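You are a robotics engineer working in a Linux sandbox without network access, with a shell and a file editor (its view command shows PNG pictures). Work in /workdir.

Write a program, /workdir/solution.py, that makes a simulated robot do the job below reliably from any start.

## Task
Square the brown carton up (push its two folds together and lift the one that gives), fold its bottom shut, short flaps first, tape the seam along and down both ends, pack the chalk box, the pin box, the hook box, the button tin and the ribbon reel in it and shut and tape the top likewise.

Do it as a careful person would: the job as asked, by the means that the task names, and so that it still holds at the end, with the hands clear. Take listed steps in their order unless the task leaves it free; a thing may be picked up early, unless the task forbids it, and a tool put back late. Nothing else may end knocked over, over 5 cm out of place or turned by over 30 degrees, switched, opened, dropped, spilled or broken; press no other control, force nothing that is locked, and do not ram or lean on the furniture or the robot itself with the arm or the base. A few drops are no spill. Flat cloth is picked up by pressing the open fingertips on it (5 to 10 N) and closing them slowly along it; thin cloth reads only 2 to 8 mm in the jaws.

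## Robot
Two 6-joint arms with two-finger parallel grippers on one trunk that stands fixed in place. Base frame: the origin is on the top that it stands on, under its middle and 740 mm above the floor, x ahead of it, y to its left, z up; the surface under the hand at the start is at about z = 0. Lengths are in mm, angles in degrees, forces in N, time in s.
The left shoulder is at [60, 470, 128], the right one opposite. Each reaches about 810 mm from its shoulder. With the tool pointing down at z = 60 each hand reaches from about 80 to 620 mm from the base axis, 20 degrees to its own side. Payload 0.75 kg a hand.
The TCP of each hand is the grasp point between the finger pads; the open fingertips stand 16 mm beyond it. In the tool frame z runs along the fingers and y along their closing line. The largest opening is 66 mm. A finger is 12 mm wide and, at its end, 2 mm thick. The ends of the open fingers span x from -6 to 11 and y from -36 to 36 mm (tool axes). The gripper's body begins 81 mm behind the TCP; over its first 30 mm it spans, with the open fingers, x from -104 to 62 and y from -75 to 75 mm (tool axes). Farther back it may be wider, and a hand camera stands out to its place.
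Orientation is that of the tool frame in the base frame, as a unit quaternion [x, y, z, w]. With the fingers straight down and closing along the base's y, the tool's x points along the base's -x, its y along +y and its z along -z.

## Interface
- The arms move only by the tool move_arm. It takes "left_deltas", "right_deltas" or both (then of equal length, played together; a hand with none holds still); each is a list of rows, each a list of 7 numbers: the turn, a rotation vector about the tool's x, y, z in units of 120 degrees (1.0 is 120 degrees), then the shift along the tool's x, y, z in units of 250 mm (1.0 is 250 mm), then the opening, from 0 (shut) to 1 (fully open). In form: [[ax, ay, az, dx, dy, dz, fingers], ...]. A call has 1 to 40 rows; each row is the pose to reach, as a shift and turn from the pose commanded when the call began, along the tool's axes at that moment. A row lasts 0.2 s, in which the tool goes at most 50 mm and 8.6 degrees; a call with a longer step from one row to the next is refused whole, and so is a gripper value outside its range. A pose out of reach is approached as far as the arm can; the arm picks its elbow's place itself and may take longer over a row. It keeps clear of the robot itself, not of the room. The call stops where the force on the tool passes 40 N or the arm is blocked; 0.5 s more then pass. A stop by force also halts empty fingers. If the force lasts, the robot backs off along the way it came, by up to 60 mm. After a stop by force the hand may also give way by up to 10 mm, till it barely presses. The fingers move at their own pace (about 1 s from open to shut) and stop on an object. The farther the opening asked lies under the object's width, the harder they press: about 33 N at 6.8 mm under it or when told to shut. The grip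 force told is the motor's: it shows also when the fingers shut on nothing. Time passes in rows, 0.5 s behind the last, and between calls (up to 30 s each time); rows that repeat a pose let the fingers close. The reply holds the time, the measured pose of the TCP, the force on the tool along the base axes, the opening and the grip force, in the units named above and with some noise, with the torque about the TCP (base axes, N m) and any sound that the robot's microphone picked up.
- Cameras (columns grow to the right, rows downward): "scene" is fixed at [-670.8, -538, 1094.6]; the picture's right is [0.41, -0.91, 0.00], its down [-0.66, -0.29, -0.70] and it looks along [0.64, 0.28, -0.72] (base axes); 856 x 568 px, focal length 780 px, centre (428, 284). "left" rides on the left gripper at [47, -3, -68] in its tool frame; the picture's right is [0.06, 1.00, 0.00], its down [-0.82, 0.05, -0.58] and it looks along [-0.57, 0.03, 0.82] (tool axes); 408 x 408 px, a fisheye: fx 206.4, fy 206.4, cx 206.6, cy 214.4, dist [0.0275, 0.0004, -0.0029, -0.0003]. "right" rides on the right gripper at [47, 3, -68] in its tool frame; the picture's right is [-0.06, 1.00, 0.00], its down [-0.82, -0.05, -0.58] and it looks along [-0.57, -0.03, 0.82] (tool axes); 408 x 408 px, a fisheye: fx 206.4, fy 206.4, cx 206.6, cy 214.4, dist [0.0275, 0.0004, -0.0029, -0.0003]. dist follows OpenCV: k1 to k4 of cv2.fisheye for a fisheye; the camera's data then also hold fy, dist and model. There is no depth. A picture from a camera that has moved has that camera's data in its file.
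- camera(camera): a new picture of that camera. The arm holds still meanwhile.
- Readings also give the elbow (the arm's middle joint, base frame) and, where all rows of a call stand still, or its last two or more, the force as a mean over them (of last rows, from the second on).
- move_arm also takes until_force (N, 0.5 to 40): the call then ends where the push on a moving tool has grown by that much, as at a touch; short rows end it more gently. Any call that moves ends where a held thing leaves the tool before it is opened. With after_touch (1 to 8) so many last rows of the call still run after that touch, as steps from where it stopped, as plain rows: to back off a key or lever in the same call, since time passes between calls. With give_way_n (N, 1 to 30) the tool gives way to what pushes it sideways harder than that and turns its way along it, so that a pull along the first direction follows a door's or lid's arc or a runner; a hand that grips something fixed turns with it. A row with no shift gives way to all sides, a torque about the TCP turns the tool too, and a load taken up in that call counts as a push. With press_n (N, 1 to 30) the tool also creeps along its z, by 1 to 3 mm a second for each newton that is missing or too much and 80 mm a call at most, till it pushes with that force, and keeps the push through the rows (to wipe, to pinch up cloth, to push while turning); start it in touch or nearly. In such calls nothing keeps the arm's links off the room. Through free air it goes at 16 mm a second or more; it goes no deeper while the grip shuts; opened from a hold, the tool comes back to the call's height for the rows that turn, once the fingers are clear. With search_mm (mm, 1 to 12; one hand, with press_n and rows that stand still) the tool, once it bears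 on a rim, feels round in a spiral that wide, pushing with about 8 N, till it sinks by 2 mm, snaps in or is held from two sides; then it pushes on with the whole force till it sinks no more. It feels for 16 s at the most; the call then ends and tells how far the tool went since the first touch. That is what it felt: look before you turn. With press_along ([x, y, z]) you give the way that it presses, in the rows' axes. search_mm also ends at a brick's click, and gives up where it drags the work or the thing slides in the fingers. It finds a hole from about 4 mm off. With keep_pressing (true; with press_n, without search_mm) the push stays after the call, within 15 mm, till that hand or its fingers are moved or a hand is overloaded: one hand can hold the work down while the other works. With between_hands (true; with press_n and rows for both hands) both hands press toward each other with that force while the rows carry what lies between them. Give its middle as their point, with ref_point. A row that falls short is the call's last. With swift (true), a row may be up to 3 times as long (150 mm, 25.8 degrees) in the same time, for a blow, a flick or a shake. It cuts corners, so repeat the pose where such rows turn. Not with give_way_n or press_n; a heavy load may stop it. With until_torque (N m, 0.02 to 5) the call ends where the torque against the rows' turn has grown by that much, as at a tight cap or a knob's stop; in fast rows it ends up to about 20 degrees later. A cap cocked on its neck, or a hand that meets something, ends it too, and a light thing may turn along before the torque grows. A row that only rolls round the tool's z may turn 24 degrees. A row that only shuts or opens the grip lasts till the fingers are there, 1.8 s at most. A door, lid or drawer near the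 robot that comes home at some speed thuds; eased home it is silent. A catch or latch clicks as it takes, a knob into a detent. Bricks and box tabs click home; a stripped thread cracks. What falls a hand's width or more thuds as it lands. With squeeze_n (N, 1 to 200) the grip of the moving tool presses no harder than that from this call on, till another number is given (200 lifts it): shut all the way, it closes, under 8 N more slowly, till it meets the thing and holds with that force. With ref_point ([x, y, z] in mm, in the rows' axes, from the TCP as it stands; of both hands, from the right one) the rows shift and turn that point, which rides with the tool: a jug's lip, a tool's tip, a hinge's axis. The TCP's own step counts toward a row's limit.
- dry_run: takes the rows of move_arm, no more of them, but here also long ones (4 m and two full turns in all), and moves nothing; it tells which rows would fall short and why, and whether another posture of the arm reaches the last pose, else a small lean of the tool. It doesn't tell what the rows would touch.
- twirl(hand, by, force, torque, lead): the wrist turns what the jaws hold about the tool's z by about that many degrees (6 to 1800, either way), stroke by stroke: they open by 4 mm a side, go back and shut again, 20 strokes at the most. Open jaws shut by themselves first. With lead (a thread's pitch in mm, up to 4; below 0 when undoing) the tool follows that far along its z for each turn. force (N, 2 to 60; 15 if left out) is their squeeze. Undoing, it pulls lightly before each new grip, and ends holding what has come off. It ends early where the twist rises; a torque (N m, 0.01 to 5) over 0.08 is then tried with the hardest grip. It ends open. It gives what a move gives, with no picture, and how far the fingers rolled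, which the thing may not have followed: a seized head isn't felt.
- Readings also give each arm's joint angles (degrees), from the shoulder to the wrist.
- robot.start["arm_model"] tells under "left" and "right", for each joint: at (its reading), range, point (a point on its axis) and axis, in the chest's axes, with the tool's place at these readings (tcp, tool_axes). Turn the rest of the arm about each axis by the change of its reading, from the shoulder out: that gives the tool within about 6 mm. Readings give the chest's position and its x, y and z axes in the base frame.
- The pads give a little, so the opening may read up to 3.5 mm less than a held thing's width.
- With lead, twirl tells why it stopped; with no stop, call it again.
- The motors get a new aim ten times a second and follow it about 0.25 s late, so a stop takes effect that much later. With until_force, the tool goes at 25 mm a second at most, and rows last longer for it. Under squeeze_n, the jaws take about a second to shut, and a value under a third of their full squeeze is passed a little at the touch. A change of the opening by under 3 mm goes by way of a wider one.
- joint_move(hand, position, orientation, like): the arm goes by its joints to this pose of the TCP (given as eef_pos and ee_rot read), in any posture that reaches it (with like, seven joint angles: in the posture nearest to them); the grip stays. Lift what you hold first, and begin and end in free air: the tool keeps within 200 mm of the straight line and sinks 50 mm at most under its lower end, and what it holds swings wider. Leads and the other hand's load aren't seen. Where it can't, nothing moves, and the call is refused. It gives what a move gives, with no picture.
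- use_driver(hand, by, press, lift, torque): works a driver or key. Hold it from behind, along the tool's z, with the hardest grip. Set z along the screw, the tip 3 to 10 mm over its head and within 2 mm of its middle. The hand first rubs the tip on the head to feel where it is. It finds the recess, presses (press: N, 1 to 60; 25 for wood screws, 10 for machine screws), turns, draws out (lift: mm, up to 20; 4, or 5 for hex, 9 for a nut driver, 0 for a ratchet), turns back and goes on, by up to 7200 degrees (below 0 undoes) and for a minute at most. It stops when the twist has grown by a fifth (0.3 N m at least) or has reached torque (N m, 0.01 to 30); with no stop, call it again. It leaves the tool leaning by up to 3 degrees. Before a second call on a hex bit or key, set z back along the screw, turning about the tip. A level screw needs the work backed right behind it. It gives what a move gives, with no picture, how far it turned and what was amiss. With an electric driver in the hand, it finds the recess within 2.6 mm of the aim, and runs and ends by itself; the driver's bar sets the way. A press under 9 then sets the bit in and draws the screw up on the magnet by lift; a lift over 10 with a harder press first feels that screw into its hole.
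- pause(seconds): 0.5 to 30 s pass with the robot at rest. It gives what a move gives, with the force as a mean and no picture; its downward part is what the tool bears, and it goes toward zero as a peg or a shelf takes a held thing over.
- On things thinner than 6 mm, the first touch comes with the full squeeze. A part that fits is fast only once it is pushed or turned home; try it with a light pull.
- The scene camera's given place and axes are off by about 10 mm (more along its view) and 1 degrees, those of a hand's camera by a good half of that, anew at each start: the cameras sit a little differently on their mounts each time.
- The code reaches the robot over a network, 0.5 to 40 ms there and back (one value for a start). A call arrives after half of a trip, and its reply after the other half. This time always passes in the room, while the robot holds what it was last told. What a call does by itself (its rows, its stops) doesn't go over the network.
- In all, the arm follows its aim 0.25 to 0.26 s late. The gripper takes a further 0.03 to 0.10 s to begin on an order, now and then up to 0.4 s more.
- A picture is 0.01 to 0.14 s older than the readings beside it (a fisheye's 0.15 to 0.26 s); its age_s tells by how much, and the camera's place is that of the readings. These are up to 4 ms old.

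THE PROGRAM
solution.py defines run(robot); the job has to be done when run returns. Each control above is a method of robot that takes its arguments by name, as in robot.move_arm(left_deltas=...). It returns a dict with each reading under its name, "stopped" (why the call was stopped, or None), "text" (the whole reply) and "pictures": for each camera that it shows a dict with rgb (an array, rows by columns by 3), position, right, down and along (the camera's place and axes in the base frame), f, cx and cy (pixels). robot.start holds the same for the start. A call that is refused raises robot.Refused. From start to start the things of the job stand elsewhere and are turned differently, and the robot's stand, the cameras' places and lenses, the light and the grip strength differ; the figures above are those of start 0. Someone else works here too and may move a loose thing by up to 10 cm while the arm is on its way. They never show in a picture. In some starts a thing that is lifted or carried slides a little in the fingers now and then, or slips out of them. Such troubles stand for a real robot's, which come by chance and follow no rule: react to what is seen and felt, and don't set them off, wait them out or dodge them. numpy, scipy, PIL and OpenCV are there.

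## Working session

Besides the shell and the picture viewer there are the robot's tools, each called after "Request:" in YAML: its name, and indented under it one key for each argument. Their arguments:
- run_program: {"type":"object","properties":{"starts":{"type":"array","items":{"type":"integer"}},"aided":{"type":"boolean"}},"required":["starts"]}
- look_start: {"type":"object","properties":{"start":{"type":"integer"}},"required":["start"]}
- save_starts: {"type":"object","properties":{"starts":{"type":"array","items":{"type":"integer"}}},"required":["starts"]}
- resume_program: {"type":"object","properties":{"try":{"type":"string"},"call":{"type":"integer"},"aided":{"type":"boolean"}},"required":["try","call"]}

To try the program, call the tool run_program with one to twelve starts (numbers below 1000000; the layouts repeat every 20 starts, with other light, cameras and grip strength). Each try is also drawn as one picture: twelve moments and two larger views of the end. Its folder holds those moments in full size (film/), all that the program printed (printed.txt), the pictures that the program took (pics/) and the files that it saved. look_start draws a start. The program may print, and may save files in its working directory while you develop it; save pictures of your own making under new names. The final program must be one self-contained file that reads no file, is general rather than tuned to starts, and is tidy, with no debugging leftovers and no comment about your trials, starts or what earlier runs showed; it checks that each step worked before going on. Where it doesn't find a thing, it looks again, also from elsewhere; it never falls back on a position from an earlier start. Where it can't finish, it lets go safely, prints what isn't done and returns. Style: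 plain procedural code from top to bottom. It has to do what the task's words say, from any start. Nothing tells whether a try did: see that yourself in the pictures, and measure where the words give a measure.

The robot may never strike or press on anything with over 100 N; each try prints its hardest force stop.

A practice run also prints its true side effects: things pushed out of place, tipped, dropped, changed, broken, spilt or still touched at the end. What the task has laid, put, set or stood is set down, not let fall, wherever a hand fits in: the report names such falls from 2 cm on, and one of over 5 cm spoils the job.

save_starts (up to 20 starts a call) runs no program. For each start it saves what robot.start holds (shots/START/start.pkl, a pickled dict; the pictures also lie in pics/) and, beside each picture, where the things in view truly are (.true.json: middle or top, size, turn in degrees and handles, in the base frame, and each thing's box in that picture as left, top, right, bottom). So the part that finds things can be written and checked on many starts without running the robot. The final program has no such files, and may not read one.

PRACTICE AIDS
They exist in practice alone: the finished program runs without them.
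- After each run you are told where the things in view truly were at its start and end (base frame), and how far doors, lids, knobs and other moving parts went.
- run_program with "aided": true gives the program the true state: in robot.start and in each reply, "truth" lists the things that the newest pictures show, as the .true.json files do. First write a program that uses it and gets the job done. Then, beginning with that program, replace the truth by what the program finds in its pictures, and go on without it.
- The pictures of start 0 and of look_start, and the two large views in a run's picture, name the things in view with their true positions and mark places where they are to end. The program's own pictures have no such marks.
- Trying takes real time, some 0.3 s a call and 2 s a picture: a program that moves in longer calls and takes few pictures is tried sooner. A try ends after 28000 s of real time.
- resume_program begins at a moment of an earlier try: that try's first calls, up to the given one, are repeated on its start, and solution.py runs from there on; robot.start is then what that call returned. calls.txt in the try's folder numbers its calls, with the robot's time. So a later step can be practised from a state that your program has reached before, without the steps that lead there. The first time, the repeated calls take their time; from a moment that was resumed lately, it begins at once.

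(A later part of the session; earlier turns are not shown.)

Request:
run_program:
  starts: [160,161,162,163,164,165,166,167,168,169,170,171]
  aided: true

```text
start 160: the program ran to its end; ended at 1445 s after 830 calls; force stops 0; side effects: none; picture: runs/072_start160/film.png
truly, at the start (base frame, mm): chalk box middle [176.0, -107.0, 26.0], turned 96.0 degrees; brown carton inside top [117.0, -301.0, 79.0], turned -89.0 degrees; pin box middle [241.0, 87.0, 23.0], turned 104.0 degrees; hook box middle [258.0, -11.0, 25.0], turned 100.0 degrees; button tin middle [143.0, 76.0, 26.0], turned 100.0 degrees; ribbon reel middle [157.0, -15.0, 26.0], turned 90.0 degrees; brown carton back top flap middle [244.0, -448.0, 11.0], turned to 0.0 degrees (shut 90.0, open 0.0); carton leaflet middle [502.0, -362.0, 133.0], turned -103.0 degrees; brown carton back wall middle [160.0, -450.0, 11.0], turned to 178.0 degrees (shut 90.0, open 0.0); purple shorts middle [465.0, 284.0, 22.0]; red tape gun middle [179.0, -627.0, 29.0], turned 2.0 degrees; brown carton front top flap middle [240.0, -298.0, 2.0], turned to 0.0 degrees (shut 90.0, open 0.0); brown carton left top flap middle [236.0, -263.0, 8.0], turned to 0.0 degrees (shut 90.0, open 0.0); brown carton back bottom flap middle [76.0, -452.0, 11.0], turned to 0.0 degrees (shut 90.0, open 0.0); brown carton left wall middle [156.0, -265.0, 8.0], turned to 2.0 degrees (shut 90.0, open 0.0); brown carton front bottom flap middle [73.0, -302.0, 2.0], turned to 0.0 degrees (shut 90.0, open 0.0)
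truly, at the end (base frame, mm): brown carton middle [169.0, -168.0, 47.0], turned -5.0 degrees; red tape gun middle [183.0, -643.0, 29.0], turned 1.0 degrees; trimmings board middle [208.0, -5.0, 6.0], turned 100.0 degrees; brown carton front top flap middle [166.0, -206.0, 93.0], turned to 90.4 degrees (shut 90.0, open 0.0); brown carton right top flap middle [237.0, -251.0, 89.0], turned to 90.6 degrees (shut 90.0, open 0.0); brown carton right wall middle [275.0, -254.0, 47.0], turned to 89.4 degrees (shut 90.0, open 0.0); purple shorts middle [465.0, 284.0, 22.0]; brown carton left top flap middle [90.0, -238.0, 89.0], turned to 90.8 degrees (shut 90.0, open 0.0); brown carton back top flap middle [161.0, -283.0, 93.0], turned to 90.1 degrees (shut 90.0, open 0.0); brown carton back wall middle [158.0, -321.0, 47.0], turned to 90.6 degrees (shut 90.0, open 0.0); brown carton left wall middle [52.0, -236.0, 47.0], turned to 89.4 degrees (shut 90.0, open 0.0); green t-shirt middle [633.0, 4.0, 29.0]
truly, parts that move: brown carton back top flap turns from 90 (shut) to 0 (open) degrees: 0 at the start, -105.7 to 90.4 on the way, 90.1 at the end; brown carton back wall turns from 90 (shut) to 0 (open) degrees: 178 at the start, 45 to 178 on the way, 90.6 at the end; brown carton front top flap turns from 90 (shut) to 0 (open) degrees: 0 at the start, -104.5 to 90.5 on the way, 90.4 at the end; brown carton left top flap turns from 90 (shut) to 0 (open) degrees: 0 at the start, 0 to 148.9 on the way, 90.8 at the end; brown carton back bottom flap turns from 90 (shut) to 0 (open) degrees: 0 at the start, -67.3 to 90.7 on the way, 90 at the end; brown carton left wall turns from 90 (shut) to 0 (open) degrees: 2 at the start, 2 to 135 on the way, 89.4 at the end; brown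 carton front bottom flap turns from 90 (shut) to 0 (open) degrees: 0 at the start, -67.4 to 90.7 on the way, 90 at the end; brown carton left bottom flap turns from 90 (shut) to 0 (open) degrees: 0 at the start, 0 to 150 on the way, 89.7 at the end

start 161: the program ran to its end; ended at 1394 s after 832 calls; force stops 0; side effects: none; picture: runs/072_start161/film.png
truly, at the start (base frame, mm): brown carton middle [142.0, -233.0, 2.0], turned -78.0 degrees; chalk box middle [370.0, -11.0, 26.0], turned 166.0 degrees; pin box middle [211.0, 118.0, 23.0], turned 173.0 degrees; hook box middle [309.0, 100.0, 25.0], turned 169.0 degrees; button tin middle [187.0, 23.0, 26.0], turned 170.0 degrees; ribbon reel middle [277.0, 4.0, 26.0], turned 160.0 degrees; carton leaflet middle [473.0, -331.0, 133.0], turned -87.0 degrees; trimmings board middle [288.0, 53.0, 6.0], turned 170.0 degrees; brown carton left top flap middle [213.0, -182.0, 8.0], turned to 0.0 degrees (shut 90.0, open 0.0); brown carton back top flap middle [255.0, -363.0, 11.0], turned to 0.0 degrees (shut 90.0, open 0.0); brown carton front top flap middle [224.0, -216.0, 2.0], turned to 0.0 degrees (shut 90.0, open 0.0); brown carton left wall middle [135.0, -199.0, 8.0], turned to 2.0 degrees (shut 90.0, open 0.0); brown carton back wall middle [173.0, -380.0, 11.0], turned to 178.0 degrees (shut 90.0, open 0.0); brown carton left bottom flap middle [57.0, -215.0, 8.0], turned to 0.0 degrees (shut 90.0, open 0.0); brown carton back bottom flap middle [91.0, -397.0, 11.0], turned to 0.0 degrees (shut 90.0, open 0.0); red tape gun middle [178.0, -641.0, 29.0], turned -10.0 degrees
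truly, at the end (base frame, mm): brown carton middle [163.0, -169.0, 47.0], turned -6.0 degrees; red tape gun middle [183.0, -656.0, 29.0], turned -10.0 degrees; trimmings board middle [282.0, 57.0, 6.0], turned 163.0 degrees; purple shorts middle [465.0, 284.0, 22.0]; green t-shirt middle [633.0, 4.0, 29.0]; brown carton back wall middle [143.0, -321.0, 47.0], turned to 88.5 degrees (shut 90.0, open 0.0); brown carton front top flap middle [159.0, -207.0, 93.0], turned to 90.3 degrees (shut 90.0, open 0.0); brown carton back top flap middle [147.0, -283.0, 93.0], turned to 90.1 degrees (shut 90.0, open 0.0)
truly, parts that move: brown carton left top flap turns from 90 (shut) to 0 (open) degrees: 0 at the start, 0 to 150.1 on the way, 91 at the end; brown carton back top flap turns from 90 (shut) to 0 (open) degrees: 0 at the start, -105.1 to 90.4 on the way, 90.1 at the end; brown carton front top flap turns from 90 (shut) to 0 (open) degrees: 0 at the start, -103.6 to 90.4 on the way, 90.3 at the end; brown carton left wall turns from 90 (shut) to 0 (open) degrees: 2 at the start, 2 to 135 on the way, 91.5 at the end; brown carton back wall turns from 90 (shut) to 0 (open) degrees: 178 at the start, 45 to 178 on the way, 88.5 at the end; brown carton left bottom flap turns from 90 (shut) to 0 (open) degrees: 0 at the start, -4 to 149.1 on the way, 89.7 at the end; brown carton back bottom flap turns from 90 (shut) to 0 (open) degrees: 0 at the start, -63.2 to 90.4 on the way, 90 at the end; brown carton front bottom flap turns from 90 (shut) to 0 (open) degrees: 0 at the start, -68.4 to 90.4 on the way, 90 at the end

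start 162: the program ran to its end; ended at 1311 s after 778 calls; force stops 0; side effects: none; picture: runs/072_start162/film.png
truly, at the start (base frame, mm): brown carton middle [123.0, -286.0, 2.0], turned -107.0 degrees; chalk box middle [293.0, 206.0, 26.0], turned -94.0 degrees; brown carton inside top [85.0, -275.0, 79.0], turned -107.0 degrees; pin box middle [195.0, 26.0, 23.0], turned -87.0 degrees; hook box middle [195.0, 126.0, 25.0], turned -91.0 degrees; button tin middle [293.0, 20.0, 26.0], turned -90.0 degrees; ribbon reel middle [295.0, 112.0, 26.0], turned -100.0 degrees; carton leaflet middle [460.0, -324.0, 133.0], turned -90.0 degrees; trimmings board middle [245.0, 114.0, 6.0], turned -90.0 degrees; brown carton left top flap middle [210.0, -276.0, 8.0], turned to 0.0 degrees (shut 90.0, open 0.0); brown carton front top flap middle [203.0, -311.0, 2.0], turned to 0.0 degrees (shut 90.0, open 0.0); brown carton left wall middle [134.0, -253.0, 8.0], turned to 2.0 degrees (shut 90.0, open 0.0); brown carton back top flap middle [159.0, -454.0, 11.0], turned to 0.0 degrees (shut 90.0, open 0.0); brown carton back wall middle [79.0, -430.0, 11.0], turned to 178.0 degrees (shut 90.0, open 0.0); brown carton left bottom flap middle [57.0, -229.0, 8.0], turned to 0.0 degrees (shut 90.0, open 0.0); purple shorts middle [465.0, 284.0, 22.0]
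truly, at the end (base frame, mm): brown carton middle [169.0, -170.0, 47.0], turned -6.0 degrees; red tape gun middle [173.0, -659.0, 29.0], turned -3.0 degrees; trimmings board middle [244.0, 118.0, 6.0], turned -92.0 degrees; purple shorts middle [465.0, 284.0, 22.0]; brown carton back top flap middle [154.0, -285.0, 93.0], turned to 90.1 degrees (shut 90.0, open 0.0)
truly, parts that move: brown carton left top flap turns from 90 (shut) to 0 (open) degrees: 0 at the start, 0 to 149.5 on the way, 90.6 at the end; brown carton front top flap turns from 90 (shut) to 0 (open) degrees: 0 at the start, -102.7 to 90.4 on the way, 90.3 at the end; brown carton left wall turns from 90 (shut) to 0 (open) degrees: 2 at the start, 2 to 135 on the way, 91.4 at the end; brown carton back top flap turns from 90 (shut) to 0 (open) degrees: 0 at the start, -105.7 to 90.4 on the way, 90.1 at the end; brown carton back wall turns from 90 (shut) to 0 (open) degrees: 178 at the start, 45 to 178 on the way, 88.6 at the end; brown carton left bottom flap turns from 90 (shut) to 0 (open) degrees: 0 at the start, 0 to 151.1 on the way, 89.7 at the end; brown carton front bottom flap turns from 90 (shut) to 0 (open) degrees: 0 at the start, -65 to 90.5 on the way, 90 at the end; brown carton back bottom flap turns from 90 (shut) to 0 (open) degrees: 0 at the start, -63.3 to 90.4 on the way, 90 at the end

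start 163: the program ran to its end; ended at 1235 s after 728 calls; force stops 0; side effects: none; picture: runs/072_start163/film.png
truly, at the start (base frame, mm): chalk box middle [256.0, 81.0, 26.0], turned -102.0 degrees; brown carton inside top [78.0, -288.0, 79.0], turned -83.0 degrees; pin box middle [133.0, -83.0, 23.0], turned -95.0 degrees; hook box middle [148.0, 16.0, 25.0], turned -99.0 degrees; button tin middle [229.0, -103.0, 26.0], turned -98.0 degrees; ribbon reel middle [245.0, -12.0, 26.0], turned -108.0 degrees; carton leaflet middle [456.0, -359.0, 133.0], turned -93.0 degrees; brown carton back top flap middle [219.0, -422.0, 11.0], turned to 0.0 degrees (shut 90.0, open 0.0); brown carton front top flap middle [201.0, -273.0, 2.0], turned to 0.0 degrees (shut 90.0, open 0.0); brown carton left top flap middle [193.0, -238.0, 8.0], turned to 0.0 degrees (shut 90.0, open 0.0); purple shorts middle [464.0, 284.0, 22.0]; brown carton back wall middle [135.0, -432.0, 11.0], turned to 178.0 degrees (shut 90.0, open 0.0); brown carton left wall middle [113.0, -248.0, 8.0], turned to 2.0 degrees (shut 90.0, open 0.0); brown carton back bottom flap middle [52.0, -442.0, 11.0], turned to 0.0 degrees (shut 90.0, open 0.0); brown carton front bottom flap middle [34.0, -293.0, 2.0], turned to 0.0 degrees (shut 90.0, open 0.0); brown carton left bottom flap middle [34.0, -258.0, 8.0], turned to 0.0 degrees (shut 90.0, open 0.0)
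truly, at the end (base frame, mm): brown carton middle [171.0, -173.0, 47.0], turned -5.0 degrees; red tape gun middle [146.0, -651.0, 29.0], turned 11.0 degrees; trimmings board middle [197.0, 4.0, 6.0], turned -96.0 degrees; brown carton front top flap middle [168.0, -211.0, 93.0], turned to 90.5 degrees (shut 90.0, open 0.0); brown carton left top flap middle [90.0, -244.0, 87.0], turned to 92.8 degrees (shut 90.0, open 0.0); purple shorts middle [464.0, 284.0, 22.0]; brown carton back top flap middle [158.0, -288.0, 93.0], turned to 90.3 degrees (shut 90.0, open 0.0); brown carton back wall middle [155.0, -326.0, 47.0], turned to 89.1 degrees (shut 90.0, open 0.0); brown carton left wall middle [52.0, -240.0, 47.0], turned to 90.9 degrees (shut 90.0, open 0.0)
truly, parts that move: brown carton back top flap turns from 90 (shut) to 0 (open) degrees: 0 at the start, -103.4 to 90.6 on the way, 90.3 at the end; brown carton front top flap turns from 90 (shut) to 0 (open) degrees: 0 at the start, -105.5 to 90.7 on the way, 90.5 at the end; brown carton left top flap turns from 90 (shut) to 0 (open) degrees: 0 at the start, 0 to 149.4 on the way, 92.8 at the end; brown carton back wall turns from 90 (shut) to 0 (open) degrees: 178 at the start, 45 to 178 on the way, 89.1 at the end; brown carton left wall turns from 90 (shut) to 0 (open) degrees: 2 at the start, 2 to 135 on the way, 90.9 at the end; brown carton back bottom flap turns from 90 (shut) to 0 (open) degrees: 0 at the start, -70.2 to 90.6 on the way, 90.1 at the end; brown carton front bottom flap turns from 90 (shut) to 0 (open) degrees: 0 at the start, -61.6 to 90.6 on the way, 90.1 at the end; brown carton left bottom flap turns from 90 (shut) to 0 (open) degrees: 0 at the start, 0 to 152.1 on the way, 89.8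 at the end

start 164: the program ran to its end; ended at 1446 s after 830 calls; force stops 0; side effects: none; picture: runs/072_start164/film.png
truly, at the start (base frame, mm): brown carton middle [188.0, -310.0, 2.0], turned -82.0 degrees; chalk box middle [166.0, 21.0, 26.0], turned 76.0 degrees; brown carton inside top [149.0, -316.0, 79.0], turned -82.0 degrees; pin box middle [294.0, 182.0, 23.0], turned 84.0 degrees; hook box middle [277.0, 83.0, 25.0], turned 80.0 degrees; button tin middle [198.0, 204.0, 26.0], turned 80.0 degrees; ribbon reel middle [181.0, 114.0, 26.0], turned 70.0 degrees; carton leaflet middle [481.0, -365.0, 133.0], turned -86.0 degrees; trimmings board middle [229.0, 104.0, 6.0], turned 80.0 degrees; brown carton back top flap middle [293.0, -446.0, 11.0], turned to 0.0 degrees (shut 90.0, open 0.0); brown carton front top flap middle [271.0, -298.0, 2.0], turned to 0.0 degrees (shut 90.0, open 0.0); brown carton left top flap middle [262.0, -264.0, 8.0], turned to 0.0 degrees (shut 90.0, open 0.0); brown carton back wall middle [210.0, -458.0, 11.0], turned to 178.0 degrees (shut 90.0, open 0.0); brown carton left wall middle [183.0, -275.0, 8.0], turned to 2.0 degrees (shut 90.0, open 0.0); brown carton back bottom flap middle [127.0, -471.0, 11.0], turned to 0.0 degrees (shut 90.0, open 0.0); brown carton front bottom flap middle [105.0, -322.0, 2.0], turned to 0.0 degrees (shut 90.0, open 0.0)
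truly, at the end (base frame, mm): brown carton middle [171.0, -168.0, 47.0], turned -5.0 degrees; red tape gun middle [161.0, -673.0, 29.0], turned -18.0 degrees; trimmings board middle [223.0, 104.0, 6.0], turned 81.0 degrees; purple shorts middle [465.0, 284.0, 22.0]; brown carton back wall middle [154.0, -321.0, 47.0], turned to 88.3 degrees (shut 90.0, open 0.0); brown carton back top flap middle [157.0, -283.0, 93.0], turned to 90.1 degrees (shut 90.0, open 0.0); brown carton front top flap middle [168.0, -206.0, 93.0], turned to 90.3 degrees (shut 90.0, open 0.0)
truly, parts that move: brown carton back top flap turns from 90 (shut) to 0 (open) degrees: 0 at the start, -101.4 to 90.4 on the way, 90.1 at the end; brown carton front top flap turns from 90 (shut) to 0 (open) degrees: 0 at the start, -102.2 to 90.4 on the way, 90.3 at the end; brown carton left top flap turns from 90 (shut) to 0 (open) degrees: 0 at the start, 0 to 150.4 on the way, 91 at the end; brown carton back wall turns from 90 (shut) to 0 (open) degrees: 178 at the start, 45 to 178 on the way, 88.3 at the end; brown carton left wall turns from 90 (shut) to 0 (open) degrees: 2 at the start, 2 to 135 on the way, 91.7 at the end; brown carton back bottom flap turns from 90 (shut) to 0 (open) degrees: 0 at the start, -61.5 to 90.4 on the way, 90 at the end; brown carton front bottom flap turns from 90 (shut) to 0 (open) degrees: 0 at the start, -65.9 to 90.5 on the way, 90 at the end; brown carton left bottom flap turns from 90 (shut) to 0 (open) degrees: 0 at the start, 0 to 151 on the way, 89.7 at the end

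start 165: the program ran to its end; ended at 1466 s after 434 calls; force stops 4, the hardest at 42 N; side effects: pk goods was pushed out of place; picture: runs/072_start165/film.png
truly, at the start (base frame, mm): chalk box middle [364.0, -40.0, 26.0], turned 179.0 degrees; brown carton inside top [83.0, -274.0, 79.0], turned -66.0 degrees; pin box middle [180.0, 50.0, 23.0], turned -174.0 degrees; hook box middle [280.0, 54.0, 25.0], turned -178.0 degrees; button tin middle [178.0, -48.0, 26.0], turned -178.0 degrees; ribbon reel middle [270.0, -46.0, 26.0], turned 172.0 degrees; carton leaflet middle [475.0, -335.0, 133.0], turned -94.0 degrees; brown carton back top flap middle [257.0, -361.0, 11.0], turned to 0.0 degrees (shut 90.0, open 0.0); purple shorts middle [465.0, 284.0, 22.0]; brown carton back wall middle [180.0, -395.0, 11.0], turned to 178.0 degrees (shut 90.0, open 0.0); brown carton back bottom flap middle [104.0, -429.0, 11.0], turned to 0.0 degrees (shut 90.0, open 0.0); brown carton front top flap middle [196.0, -224.0, 2.0], turned to 0.0 degrees (shut 90.0, open 0.0); red tape gun middle [170.0, -683.0, 29.0], turned -18.0 degrees; brown carton left top flap middle [178.0, -194.0, 8.0], turned to 0.0 degrees (shut 90.0, open 0.0); brown carton left wall middle [105.0, -226.0, 8.0], turned to 2.0 degrees (shut 90.0, open 0.0); orange t-shirt middle [643.0, -694.0, 29.0]
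truly, at the end (base frame, mm): brown carton middle [237.0, 105.0, 122.0], turned -167.0 degrees; chalk box middle [206.0, 202.0, 26.0], turned 166.0 degrees; brown carton inside top [254.0, 30.0, 161.0], turned -167.0 degrees; pin box middle [45.0, 331.0, 23.0], turned 174.0 degrees; hook box middle [143.0, 316.0, 25.0], turned 172.0 degrees; button tin middle [22.0, 235.0, 26.0], turned 170.0 degrees; ribbon reel middle [112.0, 217.0, 26.0], turned 160.0 degrees; brown carton front bottom flap middle [228.0, 142.0, 166.0], turned to -91.8 degrees (shut 90.0, open 0.0); brown carton left bottom flap middle [324.0, 52.0, 190.0], turned to 44.6 degrees (shut 90.0, open 0.0); brown carton left wall middle [351.0, 53.0, 122.0], turned to 80.4 degrees (shut 90.0, open 0.0); brown carton right bottom flap middle [161.0, 5.0, 189.0], turned to 47.3 degrees (shut 90.0, open 0.0); brown carton back bottom flap middle [255.0, -85.0, 173.0], turned to -80.9 degrees (shut 90.0, open 0.0); brown carton front top flap middle [237.0, 105.0, 38.0], turned to 0.1 degrees (shut 90.0, open 0.0); brown carton right wall middle [133.0, 3.0, 122.0], turned to 80.4 degrees (shut 90.0, open 0.0); brown carton left top flap middle [351.0, 53.0, 42.0], turned to -1.1 degrees (shut 90.0, open 0.0); brown carton back wall middle [247.0, -48.0, 122.0], turned to 99.6 degrees (shut 90.0, open 0.0)
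truly, parts that move: brown carton back top flap turns from 90 (shut) to 0 (open) degrees: 0 at the start, -1.3 to 3.5 on the way, 1.5 at the end; brown carton back wall turns from 90 (shut) to 0 (open) degrees: 178 at the start, 45 to 178 on the way, 99.6 at the end; brown carton back bottom flap turns from 90 (shut) to 0 (open) degrees: 0 at the start, -169 to 0 on the way, -80.9 at the end; brown carton front top flap turns from 90 (shut) to 0 (open) degrees: 0 at the start, -0.9 to 2.6 on the way, 0.1 at the end; brown carton left top flap turns from 90 (shut) to 0 (open) degrees: 0 at the start, -1.1 to 0 on the way, -1.1 at the end; brown carton left wall turns from 90 (shut) to 0 (open) degrees: 2 at the start, 2 to 135 on the way, 80.4 at the end; brown carton left bottom flap turns from 90 (shut) to 0 (open) degrees: 0 at the start, 0 to 80.8 on the way, 44.6 at the end; brown carton front bottom flap turns from 90 (shut) to 0 (open) degrees: 0 at the start, -170 to 0.4 on the way, -91.8 at the end

start 166: the program ran to its end; ended at 1499 s after 869 calls; force stops 1, the hardest at 40 N; side effects: none; picture: runs/072_start166/film.png
truly, at the start (base frame, mm): brown carton middle [87.0, -271.0, 2.0], turned -104.0 degrees; chalk box middle [122.0, -69.0, 26.0], turned 81.0 degrees; brown carton inside top [48.0, -261.0, 79.0], turned -104.0 degrees; pin box middle [236.0, 101.0, 23.0], turned 88.0 degrees; hook box middle [227.0, 1.0, 25.0], turned 84.0 degrees; button tin middle [139.0, 116.0, 26.0], turned 85.0 degrees; ribbon reel middle [128.0, 25.0, 26.0], turned 75.0 degrees; carton leaflet middle [417.0, -362.0, 133.0], turned -90.0 degrees; purple shorts middle [415.0, 334.0, 22.0]; brown carton back top flap middle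 [131.0, -437.0, 11.0], turned to 0.0 degrees (shut 90.0, open 0.0); brown carton front top flap middle [168.0, -292.0, 2.0], turned to 0.0 degrees (shut 90.0, open 0.0); brown carton left top flap middle [173.0, -257.0, 8.0], turned to 0.0 degrees (shut 90.0, open 0.0); red tape gun middle [121.0, -634.0, 29.0], turned -14.0 degrees; brown carton back wall middle [49.0, -416.0, 11.0], turned to 178.0 degrees (shut 90.0, open 0.0); brown carton left wall middle [95.0, -237.0, 8.0], turned to 2.0 degrees (shut 90.0, open 0.0)
truly, at the end (base frame, mm): brown carton middle [176.0, -170.0, 47.0], turned -7.0 degrees; red tape gun middle [127.0, -671.0, 29.0], turned -15.0 degrees; trimmings board middle [180.0, 26.0, 6.0], turned 86.0 degrees; brown carton front top flap middle [172.0, -208.0, 93.0], turned to 90.3 degrees (shut 90.0, open 0.0); brown carton right top flap middle [239.0, -254.0, 88.0], turned to 91.3 degrees (shut 90.0, open 0.0); purple shorts middle [415.0, 334.0, 22.0]; brown carton left top flap middle [93.0, -239.0, 89.0], turned to 90.7 degrees (shut 90.0, open 0.0); brown carton right wall middle [277.0, -259.0, 47.0], turned to 91.0 degrees (shut 90.0, open 0.0); brown carton back top flap middle [160.0, -284.0, 93.0], turned to 90.2 degrees (shut 90.0, open 0.0); brown carton back wall middle [156.0, -322.0, 47.0], turned to 89.0 degrees (shut 90.0, open 0.0); green t-shirt middle [583.0, 54.0, 29.0]; brown carton left wall middle [55.0, -234.0, 47.0], turned to 91.0 degrees (shut 90.0, open 0.0)
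truly, parts that move: brown carton back top flap turns from 90 (shut) to 0 (open) degrees: 0 at the start, -104.1 to 90.5 on the way, 90.2 at the end; brown carton front top flap turns from 90 (shut) to 0 (open) degrees: 0 at the start, -103.1 to 90.4 on the way, 90.3 at the end; brown carton left top flap turns from 90 (shut) to 0 (open) degrees: 0 at the start, 0 to 149.6 on the way, 90.7 at the end; brown carton back wall turns from 90 (shut) to 0 (open) degrees: 178 at the start, 45 to 178 on the way, 89 at the end; brown carton left wall turns from 90 (shut) to 0 (open) degrees: 2 at the start, 2 to 135 on the way, 91 at the end; brown carton left bottom flap turns from 90 (shut) to 0 (open) degrees: 0 at the start, 0 to 149.7 on the way, 89.7 at the end; brown carton front bottom flap turns from 90 (shut) to 0 (open) degrees: 0 at the start, -66.3 to 90.4 on the way, 90 at the end; brown carton back bottom flap turns from 90 (shut) to 0 (open) degrees: 0 at the start, -69 to 90.4 on the way, 90 at the end

start 167: the program ran to its end; ended at 1280 s after 720 calls; force stops 0; side effects: none; picture: runs/072_start167/film.png
truly, at the start (base frame, mm): chalk box middle [256.0, 164.0, 26.0], turned -105.0 degrees; brown carton inside top [31.0, -212.0, 79.0], turned -111.0 degrees; pin box middle [125.0, 6.0, 23.0], turned -98.0 degrees; hook box middle [144.0, 104.0, 25.0], turned -102.0 degrees; button tin middle [220.0, -18.0, 26.0], turned -101.0 degrees; ribbon reel middle [240.0, 71.0, 26.0], turned -111.0 degrees; carton leaflet middle [402.0, -312.0, 133.0], turned -85.0 degrees; purple shorts middle [415.0, 334.0, 22.0]; orange t-shirt middle [593.0, -644.0, 29.0]; brown carton back top flap middle [94.0, -395.0, 11.0], turned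 to 0.0 degrees (shut 90.0, open 0.0); red tape gun middle [93.0, -637.0, 29.0], turned 3.0 degrees; brown carton front top flap middle [147.0, -255.0, 2.0], turned to 0.0 degrees (shut 90.0, open 0.0); brown carton left top flap middle [155.0, -221.0, 8.0], turned to 0.0 degrees (shut 90.0, open 0.0); brown carton back wall middle [16.0, -366.0, 11.0], turned to 178.0 degrees (shut 90.0, open 0.0); thread stand base middle [475.0, -295.0, 638.0], turned -90.0 degrees
truly, at the end (base frame, mm): brown carton middle [174.0, -167.0, 47.0], turned -4.0 degrees; red tape gun middle [97.0, -636.0, 29.0], turned 2.0 degrees; trimmings board middle [192.0, 85.0, 6.0], turned -101.0 degrees; purple shorts middle [415.0, 334.0, 22.0]; brown carton front top flap middle [171.0, -205.0, 93.0], turned to 90.3 degrees (shut 90.0, open 0.0); brown carton back wall middle [156.0, -319.0, 47.0], turned to 87.8 degrees (shut 90.0, open 0.0); brown carton back top flap middle [159.0, -281.0, 93.0], turned to 90.1 degrees (shut 90.0, open 0.0); green t-shirt middle [583.0, 54.0, 29.0]; brown carton right top flap middle [239.0, -247.0, 88.0], turned to 91.2 degrees (shut 90.0, open 0.0)
truly, parts that move: brown carton back top flap turns from 90 (shut) to 0 (open) degrees: 0 at the start, -105.2 to 90.4 on the way, 90.1 at the end; brown carton front top flap turns from 90 (shut) to 0 (open) degrees: 0 at the start, -103.2 to 90.4 on the way, 90.3 at the end; brown carton left top flap turns from 90 (shut) to 0 (open) degrees: 0 at the start, 0 to 149.9 on the way, 90.8 at the end; brown carton back wall turns from 90 (shut) to 0 (open) degrees: 178 at the start, 45 to 178 on the way, 87.8 at the end; brown carton left wall turns from 90 (shut) to 0 (open) degrees: 2 at the start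, 2 to 135 on the way, 92.2 at the end; brown carton left bottom flap turns from 90 (shut) to 0 (open) degrees: 0 at the start, 0 to 149.5 on the way, 89.7 at the end; brown carton front bottom flap turns from 90 (shut) to 0 (open) degrees: 0 at the start, -67.7 to 90.4 on the way, 90 at the end; brown carton back bottom flap turns from 90 (shut) to 0 (open) degrees: 0 at the start, -61.7 to 90.4 on the way, 90 at the end

start 168: the program ran to its end; ended at 1427 s after 833 calls; force stops 2, the hardest at 44 N; side effects: none; picture: runs/072_start168/film.png
truly, at the start (base frame, mm): brown carton middle [122.0, -228.0, 2.0], turned -78.0 degrees; chalk box middle [219.0, 229.0, 26.0], turned -90.0 degrees; brown carton inside top [83.0, -236.0, 79.0], turned -78.0 degrees; pin box middle [134.0, 42.0, 23.0], turned -83.0 degrees; hook box middle [127.0, 142.0, 25.0], turned -87.0 degrees; button tin middle [232.0, 43.0, 26.0], turned -86.0 degrees; ribbon reel middle [228.0, 135.0, 26.0], turned -96.0 degrees; carton leaflet middle [477.0, -279.0, 133.0], turned -109.0 degrees; brown carton back top flap middle [234.0, -358.0, 11.0], turned to 0.0 degrees (shut 90.0, open 0.0); trimmings board middle [178.0, 134.0, 6.0], turned -86.0 degrees; brown carton back wall middle [152.0, -375.0, 11.0], turned to 178.0 degrees (shut 90.0, open 0.0); brown carton front top flap middle [204.0, -211.0, 2.0], turned to 0.0 degrees (shut 90.0, open 0.0); brown carton left top flap middle [193.0, -177.0, 8.0], turned to 0.0 degrees (shut 90.0, open 0.0); brown carton left wall middle [114.0, -194.0, 8.0], turned to 2.0 degrees (shut 90.0, open 0.0); brown carton back bottom flap middle [70.0, -392.0, 11.0], turned to 0.0 degrees (shut 90.0, open 0.0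); red tape gun middle [144.0, -619.0, 29.0], turned 8.0 degrees
truly, at the end (base frame, mm): brown carton middle [161.0, -170.0, 47.0], turned -6.0 degrees; red tape gun middle [145.0, -648.0, 29.0], turned 4.0 degrees; trimmings board middle [179.0, 138.0, 6.0], turned -86.0 degrees; purple shorts middle [465.0, 334.0, 22.0]; brown carton back wall middle [148.0, -324.0, 47.0], turned to 91.0 degrees (shut 90.0, open 0.0); brown carton back top flap middle [151.0, -286.0, 93.0], turned to 90.2 degrees (shut 90.0, open 0.0); brown carton front top flap middle [157.0, -208.0, 93.0], turned to 90.4 degrees (shut 90.0, open 0.0)
truly, parts that move: brown carton back top flap turns from 90 (shut) to 0 (open) degrees: 0 at the start, -100.5 to 90.5 on the way, 90.2 at the end; brown carton back wall turns from 90 (shut) to 0 (open) degrees: 178 at the start, 45 to 178 on the way, 91 at the end; brown carton front top flap turns from 90 (shut) to 0 (open) degrees: 0 at the start, -104.7 to 90.6 on the way, 90.4 at the end; brown carton left top flap turns from 90 (shut) to 0 (open) degrees: 0 at the start, 0 to 148.9 on the way, 92.6 at the end; brown carton left wall turns from 90 (shut) to 0 (open) degrees: 2 at the start, 2 to 135 on the way, 89 at the end; brown carton back bottom flap turns from 90 (shut) to 0 (open) degrees: 0 at the start, -121.3 to 90.5 on the way, 90 at the end; brown carton left bottom flap turns from 90 (shut) to 0 (open) degrees: 0 at the start, 0 to 151.3 on the way, 89.7 at the end; brown carton front bottom flap turns from 90 (shut) to 0 (open) degrees: 0 at the start, -67.8 to 90.7 on the way, 90 at the end

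start 169: the program ran to its end; ended at 1372 s after 810 calls; force stops 0; side effects: none; picture: runs/072_start169/film.png
truly, at the start (base frame, mm): brown carton middle [139.0, -283.0, 2.0], turned -84.0 degrees; chalk box middle [246.0, 290.0, 26.0], turned -115.0 degrees; brown carton inside top [99.0, -287.0, 79.0], turned -84.0 degrees; pin box middle [89.0, 158.0, 23.0], turned -108.0 degrees; hook box middle [126.0, 252.0, 25.0], turned -112.0 degrees; button tin middle [178.0, 117.0, 26.0], turned -111.0 degrees; ribbon reel middle [214.0, 202.0, 26.0], turned -121.0 degrees; carton leaflet middle [420.0, -295.0, 133.0], turned -90.0 degrees; green t-shirt middle [583.0, 54.0, 29.0]; trimmings board middle [168.0, 222.0, 6.0], turned -111.0 degrees; brown carton left top flap middle [215.0, -241.0, 8.0], turned to 0.0 degrees (shut 90.0, open 0.0); brown carton front top flap middle [222.0, -275.0, 2.0], turned to 0.0 degrees (shut 90.0, open 0.0); purple shorts middle [414.0, 334.0, 22.0]; brown carton left wall middle [135.0, -248.0, 8.0], turned to 2.0 degrees (shut 90.0, open 0.0); brown carton back top flap middle [237.0, -424.0, 11.0], turned to 0.0 degrees (shut 90.0, open 0.0); brown carton left bottom flap middle [56.0, -256.0, 8.0], turned to 0.0 degrees (shut 90.0, open 0.0)
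truly, at the end (base frame, mm): brown carton middle [169.0, -171.0, 47.0], turned -5.0 degrees; red tape gun middle [113.0, -651.0, 29.0], turned -1.0 degrees; trimmings board middle [170.0, 226.0, 6.0], turned -108.0 degrees; purple shorts middle [414.0, 334.0, 22.0]; brown carton back wall middle [154.0, -324.0, 47.0], turned to 89.9 degrees (shut 90.0, open 0.0); brown carton back top flap middle [158.0, -286.0, 93.0], turned to 90.3 degrees (shut 90.0, open 0.0)
truly, parts that move: brown carton left top flap turns from 90 (shut) to 0 (open) degrees: 0 at the start, 0 to 149.6 on the way, 93.2 at the end; brown carton front top flap turns from 90 (shut) to 0 (open) degrees: 0 at the start, -106.6 to 90.7 on the way, 90.5 at the end; brown carton left wall turns from 90 (shut) to 0 (open) degrees: 2 at the start, 2 to 135 on the way, 90.1 at the end; brown carton back top flap turns from 90 (shut) to 0 (open) degrees: 0 at the start, -104.3 to 90.6 on the way, 90.3 at the end; brown carton left bottom flap turns from 90 (shut) to 0 (open) degrees: 0 at the start, 0 to 152 on the way, 89.7 at the end; brown carton back wall turns from 90 (shut) to 0 (open) degrees: 178 at the start, 45 to 178 on the way, 89.9 at the end; brown carton front bottom flap turns from 90 (shut) to 0 (open) degrees: 0 at the start, -65.3 to 90.6 on the way, 90 at the end; brown carton back bottom flap turns from 90 (shut) to 0 (open) degrees: 0 at the start, -64.5 to 90.6 on the way, 90 at the end

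start 170: the program ran to its end; ended at 1289 s after 756 calls; force stops 0; side effects: none; picture: runs/072_start170/film.png
truly, at the start (base frame, mm): chalk box middle [300.0, -51.0, 26.0], turned 168.0 degrees; brown carton inside top [167.0, -312.0, 79.0], turned -112.0 degrees; pin box middle [137.0, 73.0, 23.0], turned 175.0 degrees; hook box middle [235.0, 58.0, 25.0], turned 171.0 degrees; button tin middle [116.0, -23.0, 26.0], turned 171.0 degrees; ribbon reel middle [206.0, -39.0, 26.0], turned 161.0 degrees; carton leaflet middle [475.0, -375.0, 133.0], turned -85.0 degrees; brown carton back top flap middle [225.0, -497.0, 11.0], turned to 0.0 degrees (shut 90.0, open 0.0); brown carton front top flap middle [281.0, -358.0, 2.0], turned to 0.0 degrees (shut 90.0, open 0.0); brown carton left top flap middle [291.0, -324.0, 8.0], turned to 0.0 degrees (shut 90.0, open 0.0); brown carton back wall middle [147.0, -466.0, 11.0], turned to 178.0 degrees (shut 90.0, open 0.0); purple shorts middle [465.0, 284.0, 22.0]; brown carton left wall middle [217.0, -294.0, 8.0], turned to 2.0 degrees (shut 90.0, open 0.0); brown carton back bottom flap middle [70.0, -435.0, 11.0], turned to 0.0 degrees (shut 90.0, open 0.0); brown carton front bottom flap middle [126.0, -296.0, 2.0], turned to 0.0 degrees (shut 90.0, open 0.0); red tape gun middle [153.0, -687.0, 29.0], turned 21.0 degrees
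truly, at the end (base frame, mm): brown carton middle [169.0, -169.0, 47.0], turned -5.0 degrees; red tape gun middle [157.0, -684.0, 29.0], turned 21.0 degrees; trimmings board middle [215.0, 11.0, 6.0], turned 168.0 degrees; brown carton front top flap middle [166.0, -207.0, 93.0], turned to 90.3 degrees (shut 90.0, open 0.0); purple shorts middle [465.0, 284.0, 22.0]; brown carton right wall middle [271.0, -254.0, 47.0], turned to 92.3 degrees (shut 90.0, open 0.0); brown carton left top flap middle [86.0, -241.0, 88.0], turned to 91.2 degrees (shut 90.0, open 0.0); brown carton back wall middle [150.0, -321.0, 47.0], turned to 87.7 degrees (shut 90.0, open 0.0); brown carton back top flap middle [153.0, -283.0, 93.0], turned to 90.1 degrees (shut 90.0, open 0.0); green t-shirt middle [633.0, 4.0, 29.0]; brown carton left wall middle [48.0, -236.0, 47.0], turned to 92.3 degrees (shut 90.0, open 0.0)
truly, parts that move: brown carton back top flap turns from 90 (shut) to 0 (open) degrees: 0 at the start, -103.2 to 90.4 on the way, 90.1 at the end; brown carton front top flap turns from 90 (shut) to 0 (open) degrees: 0 at the start, -104.4 to 90.4 on the way, 90.3 at the end; brown carton left top flap turns from 90 (shut) to 0 (open) degrees: 0 at the start, 0 to 150.6 on the way, 91.2 at the end; brown carton back wall turns from 90 (shut) to 0 (open) degrees: 178 at the start, 45 to 178 on the way, 87.7 at the end; brown carton left wall turns from 90 (shut) to 0 (open) degrees: 2 at the start, 2 to 135 on the way, 92.3 at the end; brown carton back bottom flap turns from 90 (shut) to 0 (open) degrees: 0 at the start, -61.6 to 90.4 on the way, 90 at the end; brown carton front bottom flap turns from 90 (shut) to 0 (open) degrees: 0 at the start, -66 to 90.4 on the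 way, 90 at the end; brown carton left bottom flap turns from 90 (shut) to 0 (open) degrees: 0 at the start, 0 to 150.5 on the way, 89.7 at the end

start 171: the program ran to its end; ended at 1268 s after 745 calls; force stops 0; side effects: none; picture: runs/072_start171/film.png
truly, at the start (base frame, mm): brown carton middle [138.0, -253.0, 2.0], turned -92.0 degrees; chalk box middle [188.0, 60.0, 26.0], turned 87.0 degrees; brown carton inside top [99.0, -251.0, 79.0], turned -92.0 degrees; pin box middle [282.0, 242.0, 23.0], turned 95.0 degrees; hook box middle [284.0, 142.0, 25.0], turned 91.0 degrees; button tin middle [184.0, 246.0, 26.0], turned 91.0 degrees; ribbon reel middle [184.0, 154.0, 26.0], turned 81.0 degrees; trimmings board middle [234.0, 153.0, 6.0], turned 91.0 degrees; carton leaflet middle [470.0, -345.0, 133.0], turned -90.0 degrees; brown carton left top flap middle [220.0, -221.0, 8.0], turned to 0.0 degrees (shut 90.0, open 0.0); brown carton front top flap middle [222.0, -256.0, 2.0], turned to 0.0 degrees (shut 90.0, open 0.0); brown carton back top flap middle [216.0, -406.0, 11.0], turned to 0.0 degrees (shut 90.0, open 0.0); purple shorts middle [465.0, 284.0, 22.0]; brown carton left wall middle [140.0, -217.0, 8.0], turned to 2.0 degrees (shut 90.0, open 0.0); green t-shirt middle [633.0, 4.0, 29.0]; brown carton back wall middle [132.0, -402.0, 11.0], turned to 178.0 degrees (shut 90.0, open 0.0)
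truly, at the end (base frame, mm): brown carton middle [166.0, -168.0, 47.0], turned -5.0 degrees; red tape gun middle [163.0, -686.0, 29.0], turned 0.0 degrees; trimmings board middle [234.0, 155.0, 6.0], turned 93.0 degrees; purple shorts middle [465.0, 284.0, 22.0]; brown carton back wall middle [147.0, -321.0, 47.0], turned to 87.9 degrees (shut 90.0, open 0.0); brown carton back top flap middle [150.0, -283.0, 93.0], turned to 90.1 degrees (shut 90.0, open 0.0)
truly, parts that move: brown carton left top flap turns from 90 (shut) to 0 (open) degrees: 0 at the start, 0 to 151 on the way, 91.4 at the end; brown carton front top flap turns from 90 (shut) to 0 (open) degrees: 0 at the start, -105.4 to 90.4 on the way, 90.3 at the end; brown carton back top flap turns from 90 (shut) to 0 (open) degrees: 0 at the start, -109 to 90.4 on the way, 90.1 at the end; brown carton left wall turns from 90 (shut) to 0 (open) degrees: 2 at the start, 2 to 135 on the way, 92.1 at the end; brown carton back wall turns from 90 (shut) to 0 (open) degrees: 178 at the start, 45 to 178 on the way, 87.9 at the end; brown carton left bottom flap turns from 90 (shut) to 0 (open) degrees: 0 at the start, 0 to 149.4 on the way, 89.7 at the end; brown carton front bottom flap turns from 90 (shut) to 0 (open) degrees: 0 at the start, -66 to 90.4 on the way, 90 at the end; brown carton back bottom flap turns from 90 (shut) to 0 (open) degrees: 0 at the start, -64.9 to 90.4 on the way, 90 at the end
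```

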